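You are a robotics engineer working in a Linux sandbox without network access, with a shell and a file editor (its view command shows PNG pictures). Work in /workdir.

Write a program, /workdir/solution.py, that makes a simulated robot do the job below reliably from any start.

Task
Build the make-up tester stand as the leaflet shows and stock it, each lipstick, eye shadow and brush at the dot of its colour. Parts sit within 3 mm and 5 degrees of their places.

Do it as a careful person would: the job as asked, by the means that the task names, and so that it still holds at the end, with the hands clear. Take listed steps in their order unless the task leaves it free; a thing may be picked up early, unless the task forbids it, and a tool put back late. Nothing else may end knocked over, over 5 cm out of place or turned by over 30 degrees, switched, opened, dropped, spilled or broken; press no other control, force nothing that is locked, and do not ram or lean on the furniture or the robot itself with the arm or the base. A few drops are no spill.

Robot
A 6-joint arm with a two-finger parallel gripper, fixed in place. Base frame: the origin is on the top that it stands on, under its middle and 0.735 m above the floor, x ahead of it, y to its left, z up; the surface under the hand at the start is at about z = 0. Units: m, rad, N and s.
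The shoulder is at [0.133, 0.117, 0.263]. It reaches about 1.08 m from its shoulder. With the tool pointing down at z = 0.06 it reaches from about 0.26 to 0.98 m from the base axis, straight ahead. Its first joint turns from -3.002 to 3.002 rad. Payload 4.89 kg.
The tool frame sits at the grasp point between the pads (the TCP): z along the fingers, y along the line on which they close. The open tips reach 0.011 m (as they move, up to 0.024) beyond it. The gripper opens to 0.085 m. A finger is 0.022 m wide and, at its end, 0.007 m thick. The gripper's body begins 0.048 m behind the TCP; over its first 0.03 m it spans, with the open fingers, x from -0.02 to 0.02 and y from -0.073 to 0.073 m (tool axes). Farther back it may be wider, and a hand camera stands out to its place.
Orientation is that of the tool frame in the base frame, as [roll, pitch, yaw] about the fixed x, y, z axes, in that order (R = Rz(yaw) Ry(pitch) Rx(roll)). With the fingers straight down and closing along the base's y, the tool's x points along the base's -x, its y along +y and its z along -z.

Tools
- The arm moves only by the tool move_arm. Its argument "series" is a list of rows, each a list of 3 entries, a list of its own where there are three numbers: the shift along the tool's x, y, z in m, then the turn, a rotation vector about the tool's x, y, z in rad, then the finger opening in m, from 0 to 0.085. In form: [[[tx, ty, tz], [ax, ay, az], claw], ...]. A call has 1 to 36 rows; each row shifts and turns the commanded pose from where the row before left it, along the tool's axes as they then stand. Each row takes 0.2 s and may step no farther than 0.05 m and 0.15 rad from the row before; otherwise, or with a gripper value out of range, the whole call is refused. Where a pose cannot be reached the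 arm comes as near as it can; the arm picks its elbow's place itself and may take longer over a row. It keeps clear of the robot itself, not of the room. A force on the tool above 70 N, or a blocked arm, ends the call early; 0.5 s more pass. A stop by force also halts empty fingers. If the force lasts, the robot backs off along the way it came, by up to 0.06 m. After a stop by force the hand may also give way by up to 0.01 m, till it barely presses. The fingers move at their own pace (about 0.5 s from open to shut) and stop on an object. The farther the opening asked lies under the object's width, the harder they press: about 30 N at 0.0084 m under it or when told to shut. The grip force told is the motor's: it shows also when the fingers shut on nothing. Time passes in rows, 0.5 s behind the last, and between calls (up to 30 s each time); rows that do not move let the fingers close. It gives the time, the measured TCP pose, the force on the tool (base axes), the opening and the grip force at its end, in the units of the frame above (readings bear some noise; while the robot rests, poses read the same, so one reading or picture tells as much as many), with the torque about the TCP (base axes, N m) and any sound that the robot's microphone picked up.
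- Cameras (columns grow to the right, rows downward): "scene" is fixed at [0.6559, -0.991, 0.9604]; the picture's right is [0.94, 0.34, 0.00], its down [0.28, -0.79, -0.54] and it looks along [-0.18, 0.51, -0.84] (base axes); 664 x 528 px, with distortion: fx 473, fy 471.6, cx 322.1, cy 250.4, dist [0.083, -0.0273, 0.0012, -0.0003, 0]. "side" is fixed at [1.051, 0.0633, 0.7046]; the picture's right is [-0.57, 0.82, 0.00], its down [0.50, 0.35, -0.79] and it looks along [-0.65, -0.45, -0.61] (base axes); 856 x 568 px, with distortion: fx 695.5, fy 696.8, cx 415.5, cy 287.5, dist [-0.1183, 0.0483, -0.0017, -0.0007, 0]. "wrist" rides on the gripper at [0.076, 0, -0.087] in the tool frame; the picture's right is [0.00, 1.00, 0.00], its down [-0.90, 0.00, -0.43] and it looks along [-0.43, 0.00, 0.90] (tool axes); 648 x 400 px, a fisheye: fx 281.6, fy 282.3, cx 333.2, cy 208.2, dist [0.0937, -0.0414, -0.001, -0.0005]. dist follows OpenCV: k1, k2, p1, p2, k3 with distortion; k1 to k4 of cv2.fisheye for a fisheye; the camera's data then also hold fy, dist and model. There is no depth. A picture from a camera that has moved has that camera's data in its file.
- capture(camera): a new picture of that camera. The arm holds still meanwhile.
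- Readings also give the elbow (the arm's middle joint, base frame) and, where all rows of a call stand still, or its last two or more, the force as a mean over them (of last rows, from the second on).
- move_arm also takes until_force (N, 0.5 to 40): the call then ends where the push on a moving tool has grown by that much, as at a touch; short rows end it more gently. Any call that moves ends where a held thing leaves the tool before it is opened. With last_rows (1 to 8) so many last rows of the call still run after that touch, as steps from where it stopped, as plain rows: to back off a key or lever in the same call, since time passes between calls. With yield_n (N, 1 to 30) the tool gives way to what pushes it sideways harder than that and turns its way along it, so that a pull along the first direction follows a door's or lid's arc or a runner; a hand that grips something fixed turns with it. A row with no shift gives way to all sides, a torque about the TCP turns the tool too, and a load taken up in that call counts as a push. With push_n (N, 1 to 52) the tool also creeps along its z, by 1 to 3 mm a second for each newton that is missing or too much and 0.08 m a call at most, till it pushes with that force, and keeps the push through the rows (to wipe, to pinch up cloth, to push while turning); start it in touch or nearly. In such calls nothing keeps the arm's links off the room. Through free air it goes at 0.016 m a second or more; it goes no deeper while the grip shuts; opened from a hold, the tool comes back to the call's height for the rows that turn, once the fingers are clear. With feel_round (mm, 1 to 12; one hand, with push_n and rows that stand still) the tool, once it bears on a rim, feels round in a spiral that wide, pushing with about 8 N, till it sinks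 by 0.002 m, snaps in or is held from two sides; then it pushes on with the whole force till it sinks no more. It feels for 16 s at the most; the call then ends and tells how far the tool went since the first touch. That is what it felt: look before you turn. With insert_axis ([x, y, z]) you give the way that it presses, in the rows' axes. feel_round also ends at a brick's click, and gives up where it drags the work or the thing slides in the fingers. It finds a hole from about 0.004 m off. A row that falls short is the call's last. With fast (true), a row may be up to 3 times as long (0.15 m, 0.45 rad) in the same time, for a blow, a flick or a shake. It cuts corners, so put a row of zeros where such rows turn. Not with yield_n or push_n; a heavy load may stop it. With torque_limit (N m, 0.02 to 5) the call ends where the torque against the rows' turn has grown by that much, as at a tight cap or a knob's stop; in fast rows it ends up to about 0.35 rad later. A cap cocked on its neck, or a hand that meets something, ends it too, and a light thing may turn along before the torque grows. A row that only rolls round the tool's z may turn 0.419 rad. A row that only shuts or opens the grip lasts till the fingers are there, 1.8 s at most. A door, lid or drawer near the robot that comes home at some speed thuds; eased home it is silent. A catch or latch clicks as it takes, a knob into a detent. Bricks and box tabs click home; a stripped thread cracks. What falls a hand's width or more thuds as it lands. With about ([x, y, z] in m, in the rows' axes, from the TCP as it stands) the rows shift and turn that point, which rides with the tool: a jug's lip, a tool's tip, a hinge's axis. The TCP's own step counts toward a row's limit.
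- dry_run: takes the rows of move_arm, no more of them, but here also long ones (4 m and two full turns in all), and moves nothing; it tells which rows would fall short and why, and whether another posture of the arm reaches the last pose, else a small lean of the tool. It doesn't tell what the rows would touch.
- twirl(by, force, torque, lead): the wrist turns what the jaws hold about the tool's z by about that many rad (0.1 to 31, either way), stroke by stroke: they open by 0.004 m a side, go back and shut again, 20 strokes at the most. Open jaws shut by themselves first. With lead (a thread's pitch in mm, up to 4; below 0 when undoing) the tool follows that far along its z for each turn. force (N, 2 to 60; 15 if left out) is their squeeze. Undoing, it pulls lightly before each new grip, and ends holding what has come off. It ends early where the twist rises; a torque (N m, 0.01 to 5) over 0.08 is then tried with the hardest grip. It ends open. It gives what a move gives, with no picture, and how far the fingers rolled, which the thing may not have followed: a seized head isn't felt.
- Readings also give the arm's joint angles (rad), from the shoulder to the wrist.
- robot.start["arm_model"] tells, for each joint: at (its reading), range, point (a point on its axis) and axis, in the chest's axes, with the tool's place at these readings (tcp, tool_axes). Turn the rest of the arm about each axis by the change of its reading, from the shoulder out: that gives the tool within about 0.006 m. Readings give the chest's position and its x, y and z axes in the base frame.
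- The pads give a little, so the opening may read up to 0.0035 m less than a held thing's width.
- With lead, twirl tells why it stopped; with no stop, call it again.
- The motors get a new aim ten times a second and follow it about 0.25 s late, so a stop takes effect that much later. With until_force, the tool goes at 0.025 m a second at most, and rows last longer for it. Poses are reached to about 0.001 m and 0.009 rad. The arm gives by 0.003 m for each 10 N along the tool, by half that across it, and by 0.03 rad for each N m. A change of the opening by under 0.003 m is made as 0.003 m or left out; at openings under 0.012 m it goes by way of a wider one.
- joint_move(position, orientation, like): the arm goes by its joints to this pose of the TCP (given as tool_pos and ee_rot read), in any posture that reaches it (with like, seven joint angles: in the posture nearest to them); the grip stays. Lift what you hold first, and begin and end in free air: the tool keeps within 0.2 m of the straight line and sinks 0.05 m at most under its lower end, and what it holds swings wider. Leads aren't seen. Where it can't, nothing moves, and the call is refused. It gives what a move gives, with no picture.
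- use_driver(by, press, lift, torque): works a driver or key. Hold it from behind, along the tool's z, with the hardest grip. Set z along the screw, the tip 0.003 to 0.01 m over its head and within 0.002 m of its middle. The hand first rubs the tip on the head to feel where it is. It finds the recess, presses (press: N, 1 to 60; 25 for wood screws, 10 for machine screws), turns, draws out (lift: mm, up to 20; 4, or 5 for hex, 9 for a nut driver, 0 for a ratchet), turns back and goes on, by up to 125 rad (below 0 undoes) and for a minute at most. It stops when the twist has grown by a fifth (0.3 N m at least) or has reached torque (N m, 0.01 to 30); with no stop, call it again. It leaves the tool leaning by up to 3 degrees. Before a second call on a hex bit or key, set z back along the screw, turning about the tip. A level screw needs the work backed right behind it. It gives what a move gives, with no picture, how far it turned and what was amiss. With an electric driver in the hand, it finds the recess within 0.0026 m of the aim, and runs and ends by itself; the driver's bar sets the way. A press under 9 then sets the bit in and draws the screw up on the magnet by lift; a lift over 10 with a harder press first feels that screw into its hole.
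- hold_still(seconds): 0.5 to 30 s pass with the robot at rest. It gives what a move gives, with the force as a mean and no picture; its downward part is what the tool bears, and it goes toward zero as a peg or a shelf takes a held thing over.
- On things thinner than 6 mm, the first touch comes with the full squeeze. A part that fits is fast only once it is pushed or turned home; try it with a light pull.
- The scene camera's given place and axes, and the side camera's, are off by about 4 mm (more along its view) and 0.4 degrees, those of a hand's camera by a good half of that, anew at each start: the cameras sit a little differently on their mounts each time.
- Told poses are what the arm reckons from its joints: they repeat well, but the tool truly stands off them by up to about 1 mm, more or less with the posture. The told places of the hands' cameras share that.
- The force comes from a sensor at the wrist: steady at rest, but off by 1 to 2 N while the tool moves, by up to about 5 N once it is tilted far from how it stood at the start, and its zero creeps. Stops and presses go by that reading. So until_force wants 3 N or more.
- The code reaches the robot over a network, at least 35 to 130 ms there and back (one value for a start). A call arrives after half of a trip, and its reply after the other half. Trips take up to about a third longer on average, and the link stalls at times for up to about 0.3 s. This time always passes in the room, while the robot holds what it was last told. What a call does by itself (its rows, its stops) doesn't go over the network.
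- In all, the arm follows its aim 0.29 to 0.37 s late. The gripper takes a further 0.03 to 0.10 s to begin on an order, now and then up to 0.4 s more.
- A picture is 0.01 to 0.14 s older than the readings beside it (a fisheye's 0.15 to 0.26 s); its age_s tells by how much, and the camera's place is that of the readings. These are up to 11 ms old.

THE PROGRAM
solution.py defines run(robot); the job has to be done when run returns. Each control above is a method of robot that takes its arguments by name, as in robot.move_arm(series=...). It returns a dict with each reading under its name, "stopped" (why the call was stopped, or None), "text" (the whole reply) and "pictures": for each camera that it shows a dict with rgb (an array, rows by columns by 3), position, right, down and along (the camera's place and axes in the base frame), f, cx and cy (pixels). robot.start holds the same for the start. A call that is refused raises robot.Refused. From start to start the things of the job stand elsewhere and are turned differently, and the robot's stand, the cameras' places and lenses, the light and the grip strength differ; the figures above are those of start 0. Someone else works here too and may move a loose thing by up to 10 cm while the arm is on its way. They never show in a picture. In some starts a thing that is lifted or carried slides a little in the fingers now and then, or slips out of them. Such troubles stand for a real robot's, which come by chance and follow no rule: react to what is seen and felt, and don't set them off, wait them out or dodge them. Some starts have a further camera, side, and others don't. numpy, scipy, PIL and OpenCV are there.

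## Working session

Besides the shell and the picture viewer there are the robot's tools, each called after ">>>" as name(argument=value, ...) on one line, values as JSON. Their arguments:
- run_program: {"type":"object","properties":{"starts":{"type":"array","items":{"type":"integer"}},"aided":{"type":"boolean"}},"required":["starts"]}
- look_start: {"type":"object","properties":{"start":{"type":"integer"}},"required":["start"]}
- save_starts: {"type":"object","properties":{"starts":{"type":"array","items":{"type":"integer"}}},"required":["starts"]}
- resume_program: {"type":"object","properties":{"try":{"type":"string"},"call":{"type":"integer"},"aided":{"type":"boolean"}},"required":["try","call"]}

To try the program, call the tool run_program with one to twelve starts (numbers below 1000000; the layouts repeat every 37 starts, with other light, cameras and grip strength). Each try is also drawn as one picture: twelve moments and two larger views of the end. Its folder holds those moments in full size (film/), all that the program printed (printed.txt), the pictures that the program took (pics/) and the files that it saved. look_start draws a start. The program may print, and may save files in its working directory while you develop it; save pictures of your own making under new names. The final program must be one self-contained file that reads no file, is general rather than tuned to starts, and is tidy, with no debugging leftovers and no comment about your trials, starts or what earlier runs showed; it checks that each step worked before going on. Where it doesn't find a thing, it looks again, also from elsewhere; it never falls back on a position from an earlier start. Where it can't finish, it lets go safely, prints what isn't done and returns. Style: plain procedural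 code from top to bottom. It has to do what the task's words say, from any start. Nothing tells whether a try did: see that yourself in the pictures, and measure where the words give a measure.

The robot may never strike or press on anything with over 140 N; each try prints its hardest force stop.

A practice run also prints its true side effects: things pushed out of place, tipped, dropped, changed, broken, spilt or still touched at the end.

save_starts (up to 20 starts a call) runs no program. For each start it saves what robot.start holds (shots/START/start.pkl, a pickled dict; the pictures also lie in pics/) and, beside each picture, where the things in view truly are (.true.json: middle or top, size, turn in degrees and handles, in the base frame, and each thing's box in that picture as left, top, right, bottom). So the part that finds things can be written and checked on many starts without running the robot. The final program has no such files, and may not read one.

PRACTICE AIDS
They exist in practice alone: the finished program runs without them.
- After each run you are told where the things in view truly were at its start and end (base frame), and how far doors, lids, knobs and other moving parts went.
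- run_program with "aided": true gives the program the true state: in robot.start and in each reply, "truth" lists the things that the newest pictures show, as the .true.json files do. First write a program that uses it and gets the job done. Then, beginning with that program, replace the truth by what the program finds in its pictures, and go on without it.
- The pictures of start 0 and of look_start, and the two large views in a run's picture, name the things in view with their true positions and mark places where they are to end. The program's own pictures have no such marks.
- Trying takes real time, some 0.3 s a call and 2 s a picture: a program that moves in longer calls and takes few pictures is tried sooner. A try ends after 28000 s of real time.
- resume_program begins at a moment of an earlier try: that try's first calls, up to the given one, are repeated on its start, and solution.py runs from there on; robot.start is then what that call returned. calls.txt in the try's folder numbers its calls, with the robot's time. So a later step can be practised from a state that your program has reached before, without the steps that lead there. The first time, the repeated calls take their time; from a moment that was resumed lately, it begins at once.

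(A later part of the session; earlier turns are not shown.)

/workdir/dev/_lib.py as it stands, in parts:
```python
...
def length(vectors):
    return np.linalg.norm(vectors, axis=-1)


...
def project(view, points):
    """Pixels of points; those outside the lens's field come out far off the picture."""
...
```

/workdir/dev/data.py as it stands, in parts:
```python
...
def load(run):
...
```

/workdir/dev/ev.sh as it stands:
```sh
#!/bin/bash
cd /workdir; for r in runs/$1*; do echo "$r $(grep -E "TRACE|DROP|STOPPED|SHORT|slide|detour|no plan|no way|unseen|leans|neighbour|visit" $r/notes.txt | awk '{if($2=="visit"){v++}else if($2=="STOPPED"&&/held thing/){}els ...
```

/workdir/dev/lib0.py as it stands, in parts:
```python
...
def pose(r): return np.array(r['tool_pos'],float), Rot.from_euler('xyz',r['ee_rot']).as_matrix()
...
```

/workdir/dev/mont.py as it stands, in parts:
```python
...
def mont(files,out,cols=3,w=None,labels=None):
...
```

>>> run_program(starts=[126,560,133,135])

```text
start 126: the program ran to its end; ended at 1181 s after 472 calls; force stops 0; side effects: none; picture: runs/041_start126/film.png
truly, at the start (base frame, m): tester stand base middle [0.441, -0.396, 0.012], turned 81.0 degrees; lipstick riser middle [0.169, -0.422, 0.018], turned 0.0 degrees; beige lipstick middle [0.775, -0.357, 0.04], turned 165.0 degrees; pink lipstick middle [0.699, -0.225, 0.036], turned 139.0 degrees; orange lipstick middle [0.798, -0.31, 0.04], turned -72.0 degrees; red lipstick middle [0.66, -0.261, 0.04], turned 51.0 degrees; purple lipstick middle [0.671, -0.339, 0.04], turned -145.0 degrees; brown lipstick middle [0.884, -0.227, 0.036], turned 39.0 degrees; blue eye shadow middle [0.8, -0.463, 0.013], turned 0.0 degrees; teal eye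 shadow middle [0.639, -0.394, 0.013], turned 25.0 degrees; green eye shadow middle [0.856, -0.426, 0.013], turned 143.0 degrees; yellow eye shadow middle [0.738, -0.462, 0.013], turned 12.0 degrees; grey eye shadow middle [0.76, -0.405, 0.013], turned 0.0 degrees; bronzer brush middle [0.225, -0.318, 0.071], turned -1.0 degrees; blush brush middle [0.275, -0.319, 0.067], turned -1.0 degrees; eye brush middle [0.175, -0.318, 0.062], turned -1.0 degrees
truly, at the end (base frame, m): tester stand base middle [0.441, -0.396, 0.012], turned 81.0 degrees; lipstick riser middle [0.43, -0.416, 0.031], turned 81.0 degrees; beige lipstick middle [0.417, -0.498, 0.066], turned 66.0 degrees; pink lipstick middle [0.422, -0.465, 0.066], turned 44.0 degrees; orange lipstick middle [0.427, -0.432, 0.066], turned -5.0 degrees; red lipstick middle [0.432, -0.4, 0.066], turned 102.0 degrees; purple lipstick middle [0.437, -0.366, 0.066], turned -93.0 degrees; brown lipstick middle [0.442, -0.334, 0.066], turned 119.0 degrees; blue eye shadow middle [0.482, -0.504, 0.026], turned 155.0 degrees; teal eye shadow middle [0.489, -0.454, 0.026], turned 85.0 degrees; green eye shadow middle [0.497, -0.404, 0.026], turned 88.0 degrees; yellow eye shadow middle [0.505, -0.354, 0.026], turned 17.0 degrees; grey eye shadow middle [0.512, -0.304, 0.026], turned 6.0 degrees; bronzer brush middle [0.225, -0.318, 0.071], turned -1.0 degrees; blush brush middle [0.275, -0.319, 0.067], turned -1.0 degrees; eye brush middle [0.175, -0.318, 0.062], turned -1.0 degrees
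blue eye shadow False None True True 59
teal eye shadow True 0 True True 63
green eye shadow False None True True 54
yellow eye shadow True 0 True True 104
grey eye shadow True -1 True True 98

start 560: the program ran to its end; ended at 2033 s after 825 calls; force stops 0; side effects: none; picture: runs/041_start560/film.png
truly, at the start (base frame, m): tester stand base middle [0.49, -0.393, 0.012], turned 97.0 degrees; lipstick riser middle [0.139, -0.451, 0.018], turned -5.0 degrees; beige lipstick middle [0.779, -0.32, 0.04], turned 146.0 degrees; pink lipstick middle [0.707, -0.268, 0.04], turned 26.0 degrees; orange lipstick middle [0.83, -0.34, 0.04], turned 0.0 degrees; red lipstick middle [0.705, -0.226, 0.036], turned -156.0 degrees; purple lipstick middle [0.681, -0.307, 0.04], turned -95.0 degrees; brown lipstick middle [0.815, -0.268, 0.04], turned 3.0 degrees; blue eye shadow middle [0.82, -0.476, 0.013], turned -35.0 degrees; teal eye shadow middle [0.68, -0.405, 0.013], turned 0.0 degrees; green eye shadow middle [0.866, -0.397, 0.013], turned 148.0 degrees; yellow eye shadow middle [0.72, -0.463, 0.013], turned 0.0 degrees; grey eye shadow middle [0.76, -0.405, 0.013], turned 0.0 degrees; bronzer brush middle [0.206, -0.334, 0.071], turned -5.0 degrees; blush brush middle [0.255, -0.339, 0.067], turned -5.0 degrees; eye brush middle [0.156, -0.329, 0.062], turned -5.0 degrees
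truly, at the end (base frame, m): tester stand base middle [0.49, -0.393, 0.012], turned 97.0 degrees; lipstick riser middle [0.485, -0.416, 0.031], turned 97.0 degrees; beige lipstick middle [0.495, -0.498, 0.066], turned 63.0 degrees; pink lipstick middle [0.491, -0.466, 0.066], turned 63.0 degrees; orange lipstick middle [0.487, -0.433, 0.066], turned 37.0 degrees; red lipstick middle [0.483, -0.4, 0.066], turned -104.0 degrees; purple lipstick middle [0.479, -0.368, 0.066], turned -43.0 degrees; brown lipstick middle [0.474, -0.334, 0.066], turned 85.0 degrees; blue eye shadow middle [0.558, -0.488, 0.026], turned -59.0 degrees; teal eye shadow middle [0.552, -0.437, 0.026], turned -30.0 degrees; green eye shadow middle [0.546, -0.387, 0.026], turned 88.0 degrees; yellow eye shadow middle [0.533, -0.285, 0.026], turned -27.0 degrees; grey eye shadow middle [0.761, -0.406, 0.013], turned -62.0 degrees; bronzer brush middle [0.206, -0.334, 0.071], turned -5.0 degrees; blush brush middle [0.255, -0.339, 0.067], turned -5.0 degrees; eye brush middle [0.156, -0.329, 0.062], turned -5.0 degrees
blue eye shadow False None True True 48
teal eye shadow True 0 True True 55
green eye shadow False None True True 53
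yellow eye shadow True 0 False False 164
grey eye shadow True -1 True True 898

start 133: the program ran to its end; ended at 1790 s after 711 calls; force stops 0; side effects: none; picture: runs/041_start133/film.png
truly, at the start (base frame, m): tester stand base middle [0.407, -0.456, 0.012], turned -172.0 degrees; lipstick riser middle [0.468, -0.783, 0.018], turned 76.0 degrees; beige lipstick middle [0.363, -0.159, 0.04], turned -20.0 degrees; pink lipstick middle [0.261, -0.121, 0.04], turned 103.0 degrees; orange lipstick middle [0.345, -0.098, 0.04], turned 169.0 degrees; red lipstick middle [0.229, -0.282, 0.036], turned -100.0 degrees; purple lipstick middle [0.363, -0.212, 0.04], turned -87.0 degrees; brown lipstick middle [0.264, -0.044, 0.04], turned 42.0 degrees; blue eye shadow middle [0.471, -0.107, 0.013], turned 88.0 degrees; teal eye shadow middle [0.41, -0.226, 0.013], turned 88.0 degrees; green eye shadow middle [0.405, -0.051, 0.013], turned 61.0 degrees; yellow eye shadow middle [0.469, -0.187, 0.013], turned 88.0 degrees; grey eye shadow middle [0.421, -0.136, 0.013], turned 176.0 degrees; bronzer brush middle [0.362, -0.699, 0.071], turned 76.0 degrees; blush brush middle [0.374, -0.651, 0.067], turned 76.0 degrees; eye brush middle [0.35, -0.748, 0.062], turned 76.0 degrees
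truly, at the end (base frame, m): tester stand base middle [0.408, -0.458, 0.012], turned -172.0 degrees; lipstick riser middle [0.431, -0.462, 0.031], turned 8.0 degrees; beige lipstick middle [0.513, -0.451, 0.066], turned -148.0 degrees; pink lipstick middle [0.48, -0.456, 0.066], turned -24.0 degrees; orange lipstick middle [0.447, -0.46, 0.066], turned 176.0 degrees; red lipstick middle [0.415, -0.464, 0.066], turned -77.0 degrees; purple lipstick middle [0.382, -0.469, 0.066], turned -65.0 degrees; brown lipstick middle [0.35, -0.473, 0.066], turned 64.0 degrees; blue eye shadow middle [0.502, -0.389, 0.026], turned -22.0 degrees; teal eye shadow middle [0.41, -0.227, 0.022], turned -150.0 degrees; green eye shadow middle [0.401, -0.402, 0.026], turned 67.0 degrees; yellow eye shadow middle [0.469, -0.188, 0.022], turned -139.0 degrees; grey eye shadow middle [0.3, -0.416, 0.026], turned 157.0 degrees; bronzer brush middle [0.362, -0.699, 0.071], turned 76.0 degrees; blush brush middle [0.374, -0.651, 0.067], turned 76.0 degrees; eye brush middle [0.35, -0.748, 0.062], turned 76.0 degrees
blue eye shadow True -1 True True 215
teal eye shadow True 0 False False 221
green eye shadow False None True True 215
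yellow eye shadow True 0 False False 157
grey eye shadow False None True True 186

start 135: the program ran to its end; ended at 1935 s after 741 calls; force stops 0; side effects: none; picture: runs/041_start135/film.png
truly, at the start (base frame, m): tester stand base middle [0.537, -0.03, 0.012], turned 136.0 degrees; lipstick riser middle [0.345, -0.316, 0.018], turned 43.0 degrees; beige lipstick middle [0.698, 0.19, 0.04], turned 3.0 degrees; pink lipstick middle [0.605, 0.281, 0.036], turned 91.0 degrees; orange lipstick middle [0.756, 0.256, 0.04], turned 106.0 degrees; red lipstick middle [0.573, 0.207, 0.04], turned -130.0 degrees; purple lipstick middle [0.616, 0.151, 0.04], turned 48.0 degrees; brown lipstick middle [0.579, 0.392, 0.036], turned -119.0 degrees; blue eye shadow middle [0.817, 0.157, 0.013], turned 127.0 degrees; teal eye shadow middle [0.693, 0.092, 0.013], turned 139.0 degrees; green eye shadow middle [0.81, 0.237, 0.013], turned 45.0 degrees; yellow eye shadow middle [0.793, 0.104, 0.013], turned -46.0 degrees; grey eye shadow middle [0.753, 0.181, 0.013], turned 45.0 degrees; bronzer brush middle [0.301, -0.188, 0.071], turned 43.0 degrees; blush brush middle [0.338, -0.154, 0.067], turned 43.0 degrees; eye brush middle [0.264, -0.222, 0.062], turned 43.0 degrees
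truly, at the end (base frame, m): tester stand base middle [0.537, -0.03, 0.012], turned 136.0 degrees; lipstick riser middle [0.547, -0.05, 0.031], turned -44.0 degrees; beige lipstick middle [0.607, -0.108, 0.066], turned -100.0 degrees; pink lipstick middle [0.583, -0.084, 0.066], turned 47.0 degrees; orange lipstick middle [0.56, -0.061, 0.066], turned 63.0 degrees; red lipstick middle [0.536, -0.038, 0.066], turned -173.0 degrees; purple lipstick middle [0.512, -0.016, 0.066], turned 4.0 degrees; brown lipstick middle [0.488, 0.007, 0.066], turned -163.0 degrees; blue eye shadow middle [0.65, -0.06, 0.026], turned 131.0 degrees; teal eye shadow middle [0.613, -0.025, 0.026], turned 124.0 degrees; green eye shadow middle [0.574, 0.258, 0.018], turned -46.0 degrees; yellow eye shadow middle [0.795, 0.104, 0.022], turned -179.0 degrees; grey eye shadow middle [0.753, 0.179, 0.013], turned 22.0 degrees; bronzer brush middle [0.301, -0.188, 0.071], turned 43.0 degrees; blush brush middle [0.338, -0.154, 0.067], turned 43.0 degrees; eye brush middle [0.264, -0.222, 0.062], turned 43.0 degrees
blue eye shadow True -1 True True 122
teal eye shadow True 0 True True 54
green eye shadow True -1 False False 375
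yellow eye shadow True 0 False False 172
grey eye shadow True -1 False False 237
```

```bash
cd /workdir; ls runs | tail -5; grep -n "grip \|aside" runs/041_start126/notes.txt | head -4 | sed 's/: the force.*tool got//' | cut -c1-170; for s in 560 133 135; do echo "#### $s"; awk '/FLIP/{f=1} f' runs/041_start$s/notes.txt | awk '/=====/{print; n=0; next} /sight/{ if ($(NF-1)>0.45 && n++<7) print; next} /DROP|no plan|no way|detour|plan |sits|stopped/{print}' | cut -c1-135 | head -90; done
```

```text
040_start126
041_start126
041_start133
041_start135
041_start560
168: 141.8 aside [-0.3083, -0.5244, -3.3012] [-0.0157, -1.9999, -0.0026]
169: 146.9 grip None [0.5711, -2.1359, 0.0988] 0.0299 23.2 [0.2, -0.3, 0.2]
181: 186.0 grip None [-0.4774, 0.1381, 0.3099] 0.018 18.6 [0.0, 0.6, 0.0]
194: 224.6 grip None [-0.0203, 0.3114, 0.2395] 0.018 18.8 [-0.2, -0.3, 0.2]
#### 560
 409.8 ===== FLIP blue eye shadow
 444.6 ===== RECOVER blue eye shadow
 456.5 sight blue eye shadow [0.8161, -0.399, 0.0134] 0.9999 0.747 0.5389 0.8802 0.8802
 466.6 plan blue eye shadow 0.0299 0.0 [0.0, 0.0, 31.1249] 0.05 at [815.9423, -398.862, 3.7765] [-0.0093, -0.012]
 492.6 sits? blue eye shadow [0.1117, -0.4796, -0.6623] 0.1251 0.3717 0.9398 0.7838
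 492.6 ===== FLIP teal eye shadow
 543.3 plan teal eye shadow 1.1312 45.0 [7.0624, 7.0624, 26.9878] 0.05 at [679.1529, -406.0839, 3.6866] [-0.0039, 0.0049]
 568.5 ===== RECOVER teal eye shadow
 581.6 sight teal eye shadow [0.6816, -0.4063, 0.0216] -0.0057 0.2435 0.4506 0.8333 0.8083
 593.3 plan teal eye shadow 2.1354 45.0 [-16.4776, -4.4152, 34.0589] 0.05 at [682.627, -396.9861, 20.053] [0.0119, -0.9997]
 623.6 sits? teal eye shadow [0.3566, 0.1326, 0.1117] 0.0869 0.5848 0.7545 0.6288
 623.6 ===== FLIP green eye shadow
 652.9 plan green eye shadow 1.1376 45.0 [-7.0624, 7.0624, 26.9878] 0.05 at [866.8847, -397.9276, 4.3328] [0.0068, -0.0012]
 680.4 no plan
 680.4 ===== RECOVER green eye shadow
 698.4 sight green eye shadow [0.8686, -0.3984, 0.021] 0.0226 0.3112 0.3539 0.7529 0.7529
 707.8 plan green eye shadow 1.7014 30.0 [-11.6514, 3.122, 37.8927] 0.05 at [876.3774, -394.3733, 21.9566] [-0.8667, -0.4986]
 733.4 sits? green eye shadow [0.5985, -0.2711, -0.026] 0.1893 0.4086 0.7682 0.6426
 733.4 ===== FLIP yellow eye shadow
 774.6 plan yellow eye shadow 0.5788 30.0 [1.8279, 6.8218, 29.2325] 0.05 at [720.5087, -463.3515, 4.2715] [-0.0103, 0.0052]
 799.6 ===== RECOVER yellow eye shadow
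 814.4 sight yellow eye shadow [0.7214, -0.4623, 0.0204] 0.0273 0.268 0.2747 0.7982 0.7982
 841.3 sight yellow eye shadow [0.7214, -0.4624, 0.0205] 0.0213 0.2608 0.2528 0.7953 0.7953
 868.6 sight yellow eye shadow [0.7212, -0.4622, 0.0208] 0.0385 0.2671 0.2811 0.7602 0.7602
 896.1 sight yellow eye shadow [0.7212, -0.4623, 0.0212] 0.0126 0.2554 0.2642 0.7836 0.7836
 923.5 sight yellow eye shadow [0.5633, -0.5289, 0.0198] 0.0037 0.2952 0.5406 0.5614 0.0731
 923.5 sight yellow eye shadow [0.7213, -0.4622, 0.0211] 0.0218 0.2542 0.2864 0.7895 0.7895
 951.2 sight yellow eye shadow [0.7213, -0.462, 0.0209] 0.0221 0.2934 0.339 0.7778 0.7778
 963.5 ===== FLIP grey eye shadow
1010.1 plan grey eye shadow 0.5831 30.0 [3.5312, 6.1162, 29.2325] 0.05 at [760.065, -405.6494, 3.6361] [0.0011, 0.0004]
1066.8 plan grey eye shadow 7.4116 120.0 [6.1162, 10.5936, -6.0624] 0.05 at [764.7559, -398.6728, 21.1442] [-0.5049, -0.8631]
1092.2 ===== RECOVER grey eye shadow
1106.4 sight yellow eye shadow [0.7615, -0.406, 0.0121] -0.9999 0.5492 0.6312 0.8672 0.8672
1106.4 sight yellow eye shadow [0.7244, -0.4658, 0.0204] 0.0041 0.2143 0.2769 0.8052 0.8052
1106.4 sight grey eye shadow [0.7615, -0.406, 0.0121] -0.9999 0.5492 0.6312 0.8672 0.8672
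1172.1 sight grey eye shadow [0.7254, -0.463, 0.0204] 0.0076 0.2367 0.3176 0.5962 0.3789
1357.8 sight grey eye shadow [0.7265, -0.473, 0.0132] -0.9999 0.4452 0.3306 0.4524 0.3029
1405.0 sight grey eye shadow [0.7249, -0.4649, 0.0212] 0.0059 0.1855 0.0469 0.674 0.674
1405.0 sight grey eye shadow [0.7238, -0.4666, 0.0196] -0.008 0.1781 0.3208 0.808 0.808
1962.3 plan grey eye shadow 1.1595 30.0 [-9.5624, 0.0, 33.5626] 0.05 at [729.6696, -457.229, 20.2104] [-0.5223, -0.8527]
1990.5 sits? grey eye shadow [0.2917, 0.1634, -0.3006] 0.1349 0.0363 0.8194 0.6756
#### 133
 363.4 ===== FLIP blue eye shadow
 411.9 plan blue eye shadow 0.5949 30.0 [-1.8279, -6.8218, 29.2325] 0.05 at [470.6521, -106.8526, 4.1823] [0.017, 0.0221]
 471.9 plan blue eye shadow 7.4129 120.0 [-3.166, -11.8157, -6.0624] 0.05 at [469.7011, -114.6349, 21.2624] [0.5128, 0.8585]
 497.6 ===== RECOVER blue eye shadow
 512.8 sight blue eye shadow [0.4744, -0.1057, 0.0133] -0.9999 0.2377 0.2598 0.769 0.769
 512.8 detour True
 527.8 detour True
 542.6 plan blue eye shadow 8.0796 120.0 [8.2813, -14.3436, -8.5624] 0.05 at [474.4188, -107.0737, 20.3221] [0.0039, 0.002]
 580.0 plan blue eye shadow 1.4677 30.0 [2.4749, -9.2366, 33.5626] 0.05 at [275.0253, -53.6111, 21.5095] [-0.0399, 0.9991]
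 605.0 sight blue eye shadow [0.285, -0.0629, 0.0205] 0.0021 0.3213 0.3098 0.6965 0.6965
 621.1 plan blue eye shadow 1.6495 45.0 [-13.5233, 0.0, 30.5233] 0.05 at [277.7975, -68.5956, 20.8041] [0.821, 0.5707]
 653.5 DROP blue eye shadow [0.499, -0.3852, 0.0218]
 654.3 STOPPED stopped in row 1: the held thing left the tool; the commanded pose is now the measured one
 665.1 sits? blue eye shadow [0.1339, 0.8124, 0.6651] 0.0772 0.3745 0.1546 0.1388
 676.7 sight blue eye shadow [0.4972, -0.4013, 0.0327] 1.0 0.8386 0.9635 0.8901 0.8901
 688.7 plan blue eye shadow 0.0248 0.0 [0.0, 0.0, 31.1249] 0.05 at [496.4149, -401.652, 22.4909] [0.0023, -0.0048]
 712.4 sits? blue eye shadow [0.2684, -0.2214, -0.0863] 0.2422 0.9335 0.9224 0.7799
 712.4 ===== FLIP teal eye shadow
 754.8 plan teal eye shadow 0.5895 30.0 [6.8218, 1.8279, 29.2325] 0.05 at [408.6543, -225.9967, 3.646] [0.0099, 0.0101]
 778.6 ===== RECOVER teal eye shadow
 806.7 sight teal eye shadow [0.4117, -0.228, 0.0223] 0.0169 0.4449 0.1986 0.6457 0.4899
 853.3 sight teal eye shadow [0.4113, -0.2261, 0.0206] -0.0204 0.1394 0.0606 0.7 0.7
 867.7 sight teal eye shadow [0.4119, -0.2275, 0.0219] 0.0208 0.4716 0.2401 0.6515 0.5025
 999.7 ===== FLIP green eye shadow
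1033.5 plan green eye shadow 0.5867 30.0 [4.9939, 4.9939, 29.2325] 0.05 at [404.9241, -52.5226, 3.7722] [0.0025, -0.004]
1084.8 ===== RECOVER green eye shadow
1100.0 sight teal eye shadow [0.4055, -0.0527, 0.0214] 0.0073 0.1362 0.0498 0.6686 0.6394
1100.0 sight green eye shadow [0.4055, -0.0526, 0.0214] 0.0065 0.1925 0.2406 0.6521 0.6483
1100.0 sight green eye shadow [0.4055, -0.0536, 0.0211] 0.0109 0.1673 0.2466 0.6363 0.6363
1129.3 sight teal eye shadow [0.4115, -0.2264, 0.02] 0.0348 0.5307 0.2701 0.6744 0.3652
1129.3 sight teal eye shadow [0.3696, -0.6941, 0.0199] -0.0097 0.2171 0.5408 0.5289 0.1107
1129.3 sight green eye shadow [0.4147, -0.2227, 0.0193] -0.0036 0.1952 0.1583 0.4586 0.2378
1160.4 sight green eye shadow [0.4057, -0.0527, 0.0204] 0.0043 0.1886 0.2407 0.6517 0.6517
1272.5 plan green eye shadow 1.142 30.0 [-9.5624, 0.0, 33.5626] 0.05 at [405.9331, -43.6451, 21.0175] [-0.0024, -0.9998]
1300.1 sits? green eye shadow [0.0958, 0.1266, -0.2666] 0.2139 0.4729 0.7165 0.5907
1300.1 ===== FLIP yellow eye shadow
1338.6 plan yellow eye shadow 0.5864 30.0 [6.1162, 3.5312, 29.2325] 0.05 at [466.7909, -187.6319, 3.0698] [0.0037, 0.0067]
1361.9 ===== RECOVER yellow eye shadow
1377.3 sight yellow eye shadow [0.4711, -0.1871, 0.0205] 0.0288 0.2065 0.2853 0.837 0.837
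1403.7 sight yellow eye shadow [0.471, -0.1871, 0.021] 0.022 0.2053 0.2956 0.8387 0.8387
1429.6 sight yellow eye shadow [0.4709, -0.1871, 0.0208] 0.0315 0.2266 0.2694 0.8101 0.8101
1455.6 sight yellow eye shadow [0.471, -0.1871, 0.0204] 0.0256 0.2294 0.3144 0.843 0.843
1482.2 sight yellow eye shadow [0.4711, -0.1871, 0.0205] 0.0135 0.2121 0.2961 0.7919 0.7919
1508.7 sight yellow eye shadow [0.4713, -0.1868, 0.0217] 0.0162 0.1952 0.2819 0.7813 0.7813
1519.2 ===== FLIP grey eye shadow
1558.6 plan grey eye shadow 0.5858 30.0 [4.9939, 4.9939, 29.2325] 0.05 at [420.5642, -136.7585, 3.3912] [0.0021, 0.0064]
1601.2 ===== RECOVER grey eye shadow
1614.8 sight yellow eye shadow [0.4282, -0.1304, 0.0195] 0.0072 0.1309 0.1987 0.6807 0.6807
1664.7 sight yellow eye shadow [0.47, -0.1868, 0.0208] 0.0293 0.2533 0.1306 0.6792 0.4523
1683.1 sight yellow eye shadow [0.4273, -0.1299, 0.0196] -0.0208 0.1291 0.1457 0.6342 0.6342
1683.1 sight yellow eye shadow [0.4693, -0.1869, 0.0223] 0.0154 0.1273 0.2286 0.7091 0.7091
1695.6 sight yellow eye shadow [0.423, -0.1259, 0.0135] -1.0 0.2822 0.3254 0.5137 0.4145
1695.6 sight yellow eye shadow [0.4698, -0.1866, 0.021] 0.0142 0.2477 0.2349 0.6943 0.6908
1695.6 sight yellow eye shadow [0.4699, -0.1867, 0.0209] 0.0005 0.2325 0.2226 0.6322 0.6307
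1711.1 plan grey eye shadow 1.0916 30.0 [-9.5624, 0.0, 33.5626] 0.05 at [419.8925, -124.5974, 20.6974] [0.8221, -0.5687]
1713.7 grip stopped in row 1: the force on the tool changed by as much as was asked; the commanded pose now lies on the row's line, as 
1758.4 plan grey eye shadow 1.6373 45.0 [-13.0625, 3.5001, 30.5233] 0.05 at [420.0919, -124.5769, 20.8368] [0.8186, -0.5738]
1787.5 sits? grey eye shadow [-0.0632, -0.2034, -0.0827] 0.2612 0.8309 0.5177 0.4295
#### 135
 410.1 ===== FLIP blue eye shadow
 463.9 plan blue eye shadow 1.1396 45.0 [0.0, 9.9878, 26.9878] 0.05 at [816.1859, 156.0094, 4.0459] [0.0105, -0.0047]
 523.8 plan blue eye shadow 8.1494 120.0 [0.0, 16.5626, -8.5624] 0.05 at [820.2515, 162.468, 20.9073] [-0.4902, -0.8715]
 552.8 ===== RECOVER blue eye shadow
 565.0 sight blue eye shadow [0.8157, 0.1559, 0.012] -0.9998 0.4962 0.5543 0.825 0.825
 565.0 detour True
 581.6 detour True
 588.7 plan blue eye shadow 8.3119 120.0 [0.0, 16.5626, -8.5624] 0.05 at [816.1716, 156.1163, 20.8828] [-0.0148, -0.0561]
 637.5 sight blue eye shadow [0.5683, 0.2964, 0.0089] 0.9999 0.8161 0.7528 0.8982 0.8982
 646.6 plan blue eye shadow 0.0398 0.0 [0.0, 0.0, 31.1249] 0.05 at [568.6187, 296.5783, -0.4066] [0.0025, -0.0072]
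 674.5 sits? blue eye shadow [0.356, 0.2363, -0.2879] 0.2405 0.2514 0.9306 0.7761
 674.5 ===== FLIP teal eye shadow
 711.0 plan teal eye shadow 0.5814 30.0 [-4.9939, 4.9939, 29.2325] 0.05 at [693.2421, 90.7178, 3.0548] [0.0007, -0.0016]
 734.1 ===== RECOVER teal eye shadow
 747.6 sight teal eye shadow [0.6853, 0.0852, 0.0214] -0.0139 0.1725 0.2543 0.6977 0.6977
 761.4 plan teal eye shadow 1.1508 30.0 [-9.5624, 0.0, 33.5626] 0.05 at [680.8581, 92.9082, 20.8735] [0.5543, -0.8323]
 788.4 sits? teal eye shadow [0.4841, -0.4067, -0.2015] 0.1805 0.3998 0.795 0.6554
 788.4 ===== FLIP green eye shadow
 826.8 plan green eye shadow 0.5803 30.0 [-3.5312, 6.1162, 29.2325] 0.05 at [809.7218, 235.8627, 3.1276] [-0.0117, -0.02]
 882.2 plan green eye shadow 7.423 120.0 [-6.1162, 10.5936, -6.0624] 0.05 at [804.1348, 242.1746, 21.0718] [0.5175, -0.8554]
 910.5 ===== RECOVER green eye shadow
 929.0 sight green eye shadow [0.8085, 0.2341, 0.0115] -1.0 0.4049 0.4746 0.8808 0.8767
 929.0 detour True
 945.2 detour True
 951.5 plan green eye shadow 7.4231 120.0 [-10.5936, -6.1162, -6.0624] 0.05 at [808.922, 234.1695, 19.5441] [0.0024, -0.0169]
 993.1 plan green eye shadow 1.1257 30.0 [-8.2813, -4.7812, 33.5626] 0.05 at [598.5447, 288.9571, 21.3087] [0.9966, 0.0823]
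1017.0 sight green eye shadow [0.4677, 0.3711, 0.0188] 0.0369 0.3085 0.2198 0.7372 0.7236
1045.9 sight green eye shadow [0.5368, -0.0523, 0.0412] -0.0349 0.1654 0.0958 0.5291 0.2498
1071.4 sight green eye shadow [0.4674, 0.3718, 0.0181] 0.0041 0.2608 0.6831 0.8146 0.2806
1095.4 sight green eye shadow [0.4673, 0.3716, 0.0174] 0.0363 0.2284 0.1175 0.7033 0.4653
1110.1 sight green eye shadow [0.5269, -0.043, 0.0414] -0.0306 0.1744 0.1015 0.4773 0.2387
1110.1 sight green eye shadow [0.561, -0.076, 0.0412] -0.032 0.1456 0.1036 0.459 0.2261
1285.9 ===== FLIP yellow eye shadow
1329.2 plan yellow eye shadow 0.5902 30.0 [-4.9939, -4.9939, 29.2325] 0.05 at [792.4739, 103.4463, 3.6608] [0.0161, 0.0078]
1356.3 ===== RECOVER yellow eye shadow
1373.0 sight green eye shadow [0.7947, 0.1024, 0.0204] 0.0238 0.2559 0.0692 0.7693 0.7693
1373.0 sight yellow eye shadow [0.7946, 0.1024, 0.0203] 0.0243 0.2521 0.3203 0.7813 0.7813
1400.8 sight green eye shadow [0.7945, 0.1017, 0.0205] -0.0019 0.2384 0.0854 0.6601 0.6239
1400.8 sight yellow eye shadow [0.7948, 0.1023, 0.0203] 0.0211 0.2631 0.3609 0.7726 0.7726
1429.5 sight green eye shadow [0.7948, 0.1022, 0.0208] 0.0217 0.2528 0.0729 0.758 0.758
1429.5 sight yellow eye shadow [0.7948, 0.1022, 0.0208] 0.0241 0.2539 0.3151 0.7686 0.7686
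1458.0 sight green eye shadow [0.7945, 0.1023, 0.02] 0.0243 0.2369 0.0652 0.7959 0.7959
1528.3 ===== FLIP grey eye shadow
1566.7 plan grey eye shadow 0.5795 30.0 [-4.9939, 4.9939, 29.2325] 0.05 at [753.8154, 179.5171, 3.2274] [0.0169, -0.0112]
1622.5 plan grey eye shadow 7.3991 120.0 [-8.6497, 8.6497, -6.0624] 0.05 at [747.9177, 185.9509, 20.9472] [0.4963, -0.8681]
1647.5 ===== RECOVER grey eye shadow
1663.1 sight green eye shadow [0.752, 0.1782, 0.011] -0.9999 0.3256 0.3681 0.8911 0.8911
1663.1 sight yellow eye shadow [0.752, 0.1782, 0.011] -0.9999 0.3256 0.3681 0.8911 0.8911
1663.1 sight grey eye shadow [0.752, 0.1782, 0.011] -0.9999 0.3256 0.3681 0.8911 0.8911
1678.5 sight yellow eye shadow [0.558, -0.0226, 0.0313] 1.0 0.3945 0.7509 0.5455 0.0151
1693.7 sight yellow eye shadow [0.794, 0.1024, 0.0206] 0.011 0.2536 0.1983 0.7864 0.7864
1813.4 sight grey eye shadow [0.4673, 0.3727, 0.0165] -0.0239 0.3144 0.2591 0.7306 0.6819
1899.1 sight leaflet [0.3271, 0.3803, 0.0835] 0.864 0.4091 0.5509 0.7288 0.7086
```

```bash
cd /workdir; for s in 560 133 135; do echo "#### $s"; awk '/FLIP/{f=1} f' runs/041_start$s/notes.txt | awk '/RECOVER/{r=1; name=$4; n=0; print} /FLIP/{r=0} r&&(($2=="confirm"&&$3==name)||$2=="grip"||$2=="lifted"||$2=="touch"){if(n++<16)print}' | sed 's/: the force.*tool got//; s/ eye shadow//' | cut -c1-100 | head -48; done
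```

```text
#### 560
 444.6 ===== RECOVER blue
 462.5 confirm blue [-0.1901, -0.1662, -0.0006] 0.2673 0.9049 0.9049
 466.6 confirm blue [0.2591, -0.03, -0.001] 0.0818 0.8692 0.8692
 466.6 confirm blue [-0.29, 0.4268, -0.5734] 0.1465 0.8807 0.8807
 473.3 grip None [-0.249, -0.138, -0.3029] 0.0357 26.6 [-0.5, -0.7, 0.4]
 475.1 lifted 0.0357 -1.0
 485.1 touch 4 True [0.1429, -0.2989, -0.1386] [-0.4, -0.4, 1.8] [0.11, -0.06, 0.01]
 568.5 ===== RECOVER teal
 588.6 confirm teal [0.8936, -0.3962, -0.0] 0.7064 0.5606 0.5606
 593.3 confirm teal [0.175, 0.2343, -0.0001] 0.2611 0.5985 0.5985
 593.3 confirm teal [0.0185, 0.4807, -1.6373] 0.5167 0.7803 0.7803
 600.0 grip None [-0.4126, 0.3205, 0.5821] 0.0348 26.8 [0.7, 0.2, 0.5]
 601.8 lifted 0.0348 -1.4
 616.0 touch 4 True [0.8026, 0.1948, 3.6802] [-0.4, -0.5, 0.9] [0.12, -0.14, 0.09]
 617.2 touch 12 True [-0.1915, 0.4464, 0.0148] [-0.5, -1.2, 3.2] [0.13, -0.06, 0.02]
 680.4 ===== RECOVER green
 702.8 confirm green [0.9402, -0.5699, -0.0002] 0.2733 0.8182 0.8182
 707.8 confirm green [-0.8253, 0.8893, -0.0005] 0.1021 0.8779 0.8779
 707.8 confirm green [-0.2004, -0.752, 1.1995] 0.1578 0.7909 0.7909
 714.5 grip None [0.5993, -0.0977, -0.5916] 0.0333 16.2 [0.2, -0.2, 1.1]
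 716.2 lifted 0.0333 0.0
 727.2 touch 4 True [0.5873, 0.1525, 0.0036] [-0.6, -0.2, 1.9] [0.13, -0.1, 0.08]
 799.6 ===== RECOVER yellow
 821.5 confirm yellow [2.7043, 2.4553, -0.0] 0.0814 0.9466 0.9466
 826.3 confirm yellow [-2.4167, -1.5469, -0.0005] 0.0675 0.9299 0.9299
 826.3 confirm yellow [-0.375, -0.3602, 1.6931] 0.0424 0.8631 0.8631
 848.4 confirm yellow [1.9576, 2.2664, -0.0001] 0.0811 0.9542 0.9542
 853.3 confirm yellow [-2.1042, -1.1285, -0.0005] 0.0675 0.9441 0.9441
 853.3 confirm yellow [-0.2558, -0.4087, 1.4158] 0.0423 0.8821 0.8821
 875.9 confirm yellow [2.2467, 2.0632, -0.0002] 0.0808 0.9618 0.9618
 880.8 confirm yellow [-1.9606, -1.984, -0.0004] 0.0671 0.8106 0.8106
 880.8 confirm yellow [-0.2548, -0.007, 1.6433] 0.0421 0.8068 0.8068
 903.3 confirm yellow [1.8719, 1.9907, -0.0002] 0.088 0.9618 0.9618
 908.2 confirm yellow [-1.8474, -1.2952, -0.0005] 0.0676 0.9444 0.9444
 908.2 confirm yellow [-0.2997, -0.3661, 1.1662] 0.0459 0.8514 0.8514
 930.6 confirm yellow [2.1276, 1.8927, -0.0002] 0.0886 0.9618 0.9618
 935.6 confirm yellow [-2.1751, -1.4646, -0.0006] 0.0674 0.9288 0.9288
 935.6 confirm yellow [-0.2683, -0.3607, 1.6025] 0.046 0.8501 0.8501
 958.5 confirm yellow [2.0549, 1.6631, -0.0002] 0.0809 0.9618 0.9618
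1092.2 ===== RECOVER grey
1114.1 confirm grey [3.0785, 2.5684, 0.0] 0.0667 0.9466 0.9466
1119.2 confirm grey [-2.8662, -1.6333, -0.0004] 0.0667 0.9002 0.9002
1119.2 confirm grey [-0.5846, -0.6001, 1.6558] 0.0345 0.8061 0.8061
1184.0 confirm grey [-3.0337, -1.6802, -0.0004] 0.0667 0.5935 0.598
1188.5 confirm grey [-0.0003, -0.2255, -0.0003] 0.0667 0.5526 0.5526
1188.5 confirm grey [-0.3644, -0.2168, -0.7347] 0.0345 0.5833 0.5833
1418.1 confirm grey [5.9169, 4.5492, 0.0004] 0.0667 0.9542 0.9542
1422.9 confirm grey [-4.2686, -2.767, 0.0003] 0.0667 0.8182 0.8182
#### 133
 497.6 ===== RECOVER blue
 527.8 confirm blue [0.0001, -0.5939, -0.0001] 0.1016 0.5789 0.5789
 542.6 confirm blue [0.4362, 0.0207, -0.0002] 0.1072 0.4834 0.4834
 542.6 confirm blue [-0.3264, -0.8572, -1.9615] 0.0623 0.8033 0.8033
 549.4 grip None [-0.3183, -0.1783, 0.5425] 0.0352 37.8 [2.3, 1.9, 0.7]
 551.1 lifted 0.0352 -0.9
 561.6 touch 4 True [0.8044, 0.7149, 0.5133] [0.9, -0.4, -0.9] [0.14, 0.22, 0.08]
 573.2 confirm blue [8.9129, -2.493, -0.0002] 0.1686 0.75 0.75
 575.5 confirm blue [1.0656, 0.9758, -0.0] 0.0804 0.6742 0.6742
 580.0 confirm blue [-0.841, -0.7956, -0.0001] 0.1486 0.628 0.628
 580.0 confirm blue [1.0066, 0.9104, -0.0077] 0.1431 0.5456 0.5456
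 586.2 grip None [-0.1554, 0.1392, -2.9839] 0.0271 0.1 [1.0, 1.6, 0.4]
 616.1 confirm blue [-0.2619, -1.3946, -0.0002] 0.3166 0.8441 0.8441
 621.1 confirm blue [0.1924, 0.6542, -0.0001] 0.1473 0.6136 0.6136
 621.1 confirm blue [0.1886, 0.2012, 0.3233] 0.2103 0.697 0.697
 627.8 grip None [-0.2158, -0.1526, 0.1839] 0.0361 38.3 [2.2, 0.6, 0.7]
 629.5 lifted 0.0345 -1.1
 778.6 ===== RECOVER teal
1084.8 ===== RECOVER green
1268.0 confirm green [-1.0797, 1.0652, -0.0002] 0.298 0.7803 0.7803
1272.5 confirm green [0.238, -0.8295, -0.0003] 0.1857 0.6894 0.6894
1272.5 confirm green [0.1922, 0.3012, 0.676] 0.2022 0.7159 0.7159
1279.2 grip None [0.0702, 0.1454, 0.5604] 0.0357 38.5 [0.6, 0.4, -0.9]
1280.9 lifted 0.0357 -0.9
1293.1 touch 4 True [0.1503, 0.2547, 0.021] [1.5, 1.2, 0.9] [-0.16, 0.17, -0.02]
1361.9 ===== RECOVER yellow
1383.6 confirm yellow [-2.0487, 0.9656, -0.0003] 0.0727 0.8636 0.8636
1388.0 confirm yellow [1.3936, 0.2093, -0.0006] 0.0672 0.8864 0.8864
1388.0 confirm yellow [-0.1294, -0.4525, 0.9869] 0.0378 0.7765 0.7765
1409.8 confirm yellow [-0.9237, 0.8946, -0.0003] 0.0716 0.8864 0.8864
1414.4 confirm yellow [0.3281, 0.3259, -0.0006] 0.0672 0.8939 0.8939
1414.4 confirm yellow [-0.0251, -0.1945, 0.3051] 0.0375 0.8144 0.8144
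1435.9 confirm yellow [-1.1605, 0.9126, -0.0004] 0.075 0.8485 0.8485
1440.3 confirm yellow [1.063, 0.2902, -0.0004] 0.0671 0.8182 0.8182
1440.3 confirm yellow [-0.4413, -0.327, 0.5405] 0.0387 0.803 0.803
1461.8 confirm yellow [-2.0156, 1.114, -0.0003] 0.0782 0.8788 0.8788
1466.3 confirm yellow [1.4359, 0.1516, -0.0006] 0.0672 0.8864 0.8864
1466.3 confirm yellow [-0.1544, -0.4763, 1.0434] 0.0395 0.7955 0.7955
1488.6 confirm yellow [-1.7411, 1.1822, -0.0002] 0.0739 0.8485 0.8485
1493.0 confirm yellow [1.1052, 0.3663, -0.0005] 0.0671 0.9091 0.9091
1493.0 confirm yellow [-0.0423, -0.6403, 0.896] 0.0383 0.7576 0.7576
1514.8 confirm yellow [-0.9146, 0.9214, -0.0003] 0.0791 0.75 0.75
1601.2 ===== RECOVER grey
1707.0 confirm grey [-0.8385, 1.407, -0.0001] 0.2015 0.6756 0.6756
1711.1 confirm grey [-0.2836, 0.0364, -0.0001] 0.4164 0.5629 0.5629
1711.1 confirm grey [-0.7032, 0.9016, -1.3999] 0.3584 0.7564 0.7564
1713.7 grip stopped in row 1 [0.2679, -0.3716, -26.8719] 0.0504 0.3 [1.3, 1.0, 0.3]
1754.1 confirm grey [-2.0585, 0.5614, -0.0003] 0.3817 0.9438 0.9438
#### 135
 552.8 ===== RECOVER blue
 581.6 confirm blue [0.341, -0.3168, -0.0] 0.1029 0.7782 0.7782
 588.7 confirm blue [0.0861, -0.1663, -0.0002] 0.8579 0.5467 0.5467
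 588.7 confirm blue [0.1116, 0.5495, -0.1385] 0.4539 0.7135 0.7135
 596.1 grip None [0.3966, 0.7355, -0.5095] 0.0357 30.1 [1.4, 0.4, 1.4]
 597.8 lifted 0.0357 -0.2
 610.4 touch 4 True [-0.7412, 3.5201, -0.3952] [-0.9, 0.3, 0.2] [0.05, 0.02, -0.02]
 623.6 confirm blue [-6.5638, -9.488, -0.0] 0.0969 0.1704 0.1704
 642.2 confirm blue [0.1146, 0.2294, -0.0007] 0.5866 0.9128 0.9128
 646.6 confirm blue [0.0601, -0.0778, -0.0003] 0.4454 0.6571 0.6571
 646.6 confirm blue [0.2174, -0.0131, -0.3007] 0.4991 0.7657 0.7657
 653.3 grip None [-0.4027, -0.4514, -0.2869] 0.0354 30.1 [-0.6, -0.9, 0.9]
 655.0 lifted 0.0354 -0.1
 667.2 touch 4 True [-0.161, 0.504, -0.518] [0.2, -1.0, 1.2] [0.13, 0.04, 0.0]
 734.1 ===== RECOVER teal
 755.8 confirm teal [0.2043, 0.3855, -0.0002] 0.2558 0.7845 0.7845
 761.4 confirm teal [1.3543, -0.465, -0.0004] 0.1729 0.6339 0.6339
 761.4 confirm teal [-0.8601, 0.3497, -0.698] 0.1864 0.7473 0.7473
 768.2 grip None [-0.1267, -0.5106, -0.5676] 0.0354 30.0 [1.9, -0.2, 1.1]
 769.9 lifted 0.0354 0.0
 781.0 touch 4 True [0.1345, 0.1926, 3.7942] [-0.5, -0.3, 0.0] [0.28, -0.02, -0.04]
 782.2 touch 12 True [-0.0241, 0.676, 0.015] [-0.8, -0.6, 1.7] [0.14, -0.09, 0.03]
 910.5 ===== RECOVER green
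 945.2 confirm green [-0.138, 0.2897, -0.0003] 0.8983 0.7013 0.7013
 951.5 confirm green [0.4372, 0.0002, -0.0003] 0.8638 0.6786 0.6786
 951.5 confirm green [0.1243, -0.2501, -0.9742] 0.8735 0.8115 0.8115
 958.8 grip None [0.2427, -0.479, 0.4332] 0.036 30.4 [-1.4, -0.5, 0.9]
 960.5 lifted 0.036 -0.6
 972.9 touch 4 True [-1.407, -0.2704, -0.3732] [-0.5, 0.2, 0.5] [-0.02, -0.02, -0.02]
 986.6 confirm green [4.6033, 4.1299, -0.0001] 0.1407 0.5532 0.5532
 990.7 confirm green [-0.2021, 3.8014, -0.0] 0.4564 0.5682 0.5682
 990.7 confirm green [-0.9764, 0.339, -1.2552] 0.3091 0.5076 0.5076
 993.1 confirm green [-0.1924, 0.2742, 0.0001] 0.3449 0.5104 0.5104
 993.1 confirm green [-0.4235, 0.0687, -0.7898] 0.2576 0.4826 0.4826
 999.9 grip None [0.3272, 0.1128, -0.1587] 0.0272 0.1 [0.6, -0.4, 1.4]
1079.1 confirm green [0.2644, -1.5585, -0.0] 0.0841 0.5825 0.5693
1082.0 confirm green [-0.5366, 0.5291, -0.0004] 0.0708 0.6714 0.6714
1082.0 confirm green [0.3151, 0.6984, -0.8014] 0.0464 0.7617 0.7386
1356.3 ===== RECOVER yellow
1379.2 confirm yellow [-1.0923, 0.7004, -0.0004] 0.0987 0.8939 0.8939
1384.7 confirm yellow [1.2163, -0.2641, -0.0007] 0.0669 0.8712 0.8712
1384.7 confirm yellow [-0.4016, -0.4237, 0.8976] 0.0499 0.7551 0.7551
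1407.2 confirm yellow [-1.0799, 0.398, -0.0004] 0.0913 0.9242 0.9242
1412.4 confirm yellow [0.3529, 0.1009, -0.0007] 0.0669 0.8726 0.8726
1412.4 confirm yellow [-0.1677, -0.0526, 0.0546] 0.0471 0.9064 0.9064
1436.1 confirm yellow [-0.3235, 0.331, -0.0002] 0.0912 0.8561 0.8561
1441.3 confirm yellow [0.1594, -0.0118, -0.0006] 0.0669 0.8196 0.8196
1441.3 confirm yellow [-0.2847, 0.236, -0.1036] 0.0468 0.8674 0.8674
```

```bash
cd /workdir/dev; cat > t15.py <<'E'
from data import *
ims=[];lab=[]
for run,name,pos,t0,t1 in [('041_start560','yellow',(.7214,-.4623,.021),800,830),('041_start133','teal',(.411,-.227,.022),780,810),('041_start133','yellow',(.471,-.187,.021),1362,1392),('041_start133','green',(.4055,-.0527,.021),1040,1101),('041_start135','yellow',(.7946,.1024,.021),1357,1390),('041_start135','green',(.5985,.289,.021),975,1018)]:
    job,D,V=load(run); k=0
    for i,e in enumerate(D['log']):
        if t0<e['t']<t1 and k<6:
            v=V[i]; c=np.int32(np.ravel(project(v,np.array(pos))))
            h=int(v.focal[0]*.045/length(v.pose[:3,3]-pos)); im=cv2.copyMakeBorder(np.uint8(np.clip(v.image[...,::-1],0,255)),300,300,300,300,0)
            x,y=np.clip(c,0,[647,399])+300; ims.append(im[y-h:y+h,x-h:x+h]); lab.append(f'{run[-3:]} {name} {e["t"]:.0f}'); k+=1
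    while k<6: ims.append(np.zeros((10,10,3),np.uint8)); lab.append(''); k+=1
mont(ims,'../v/a.png',6,220,lab)
E
python3 t15.py
```

```text
(no output)
```

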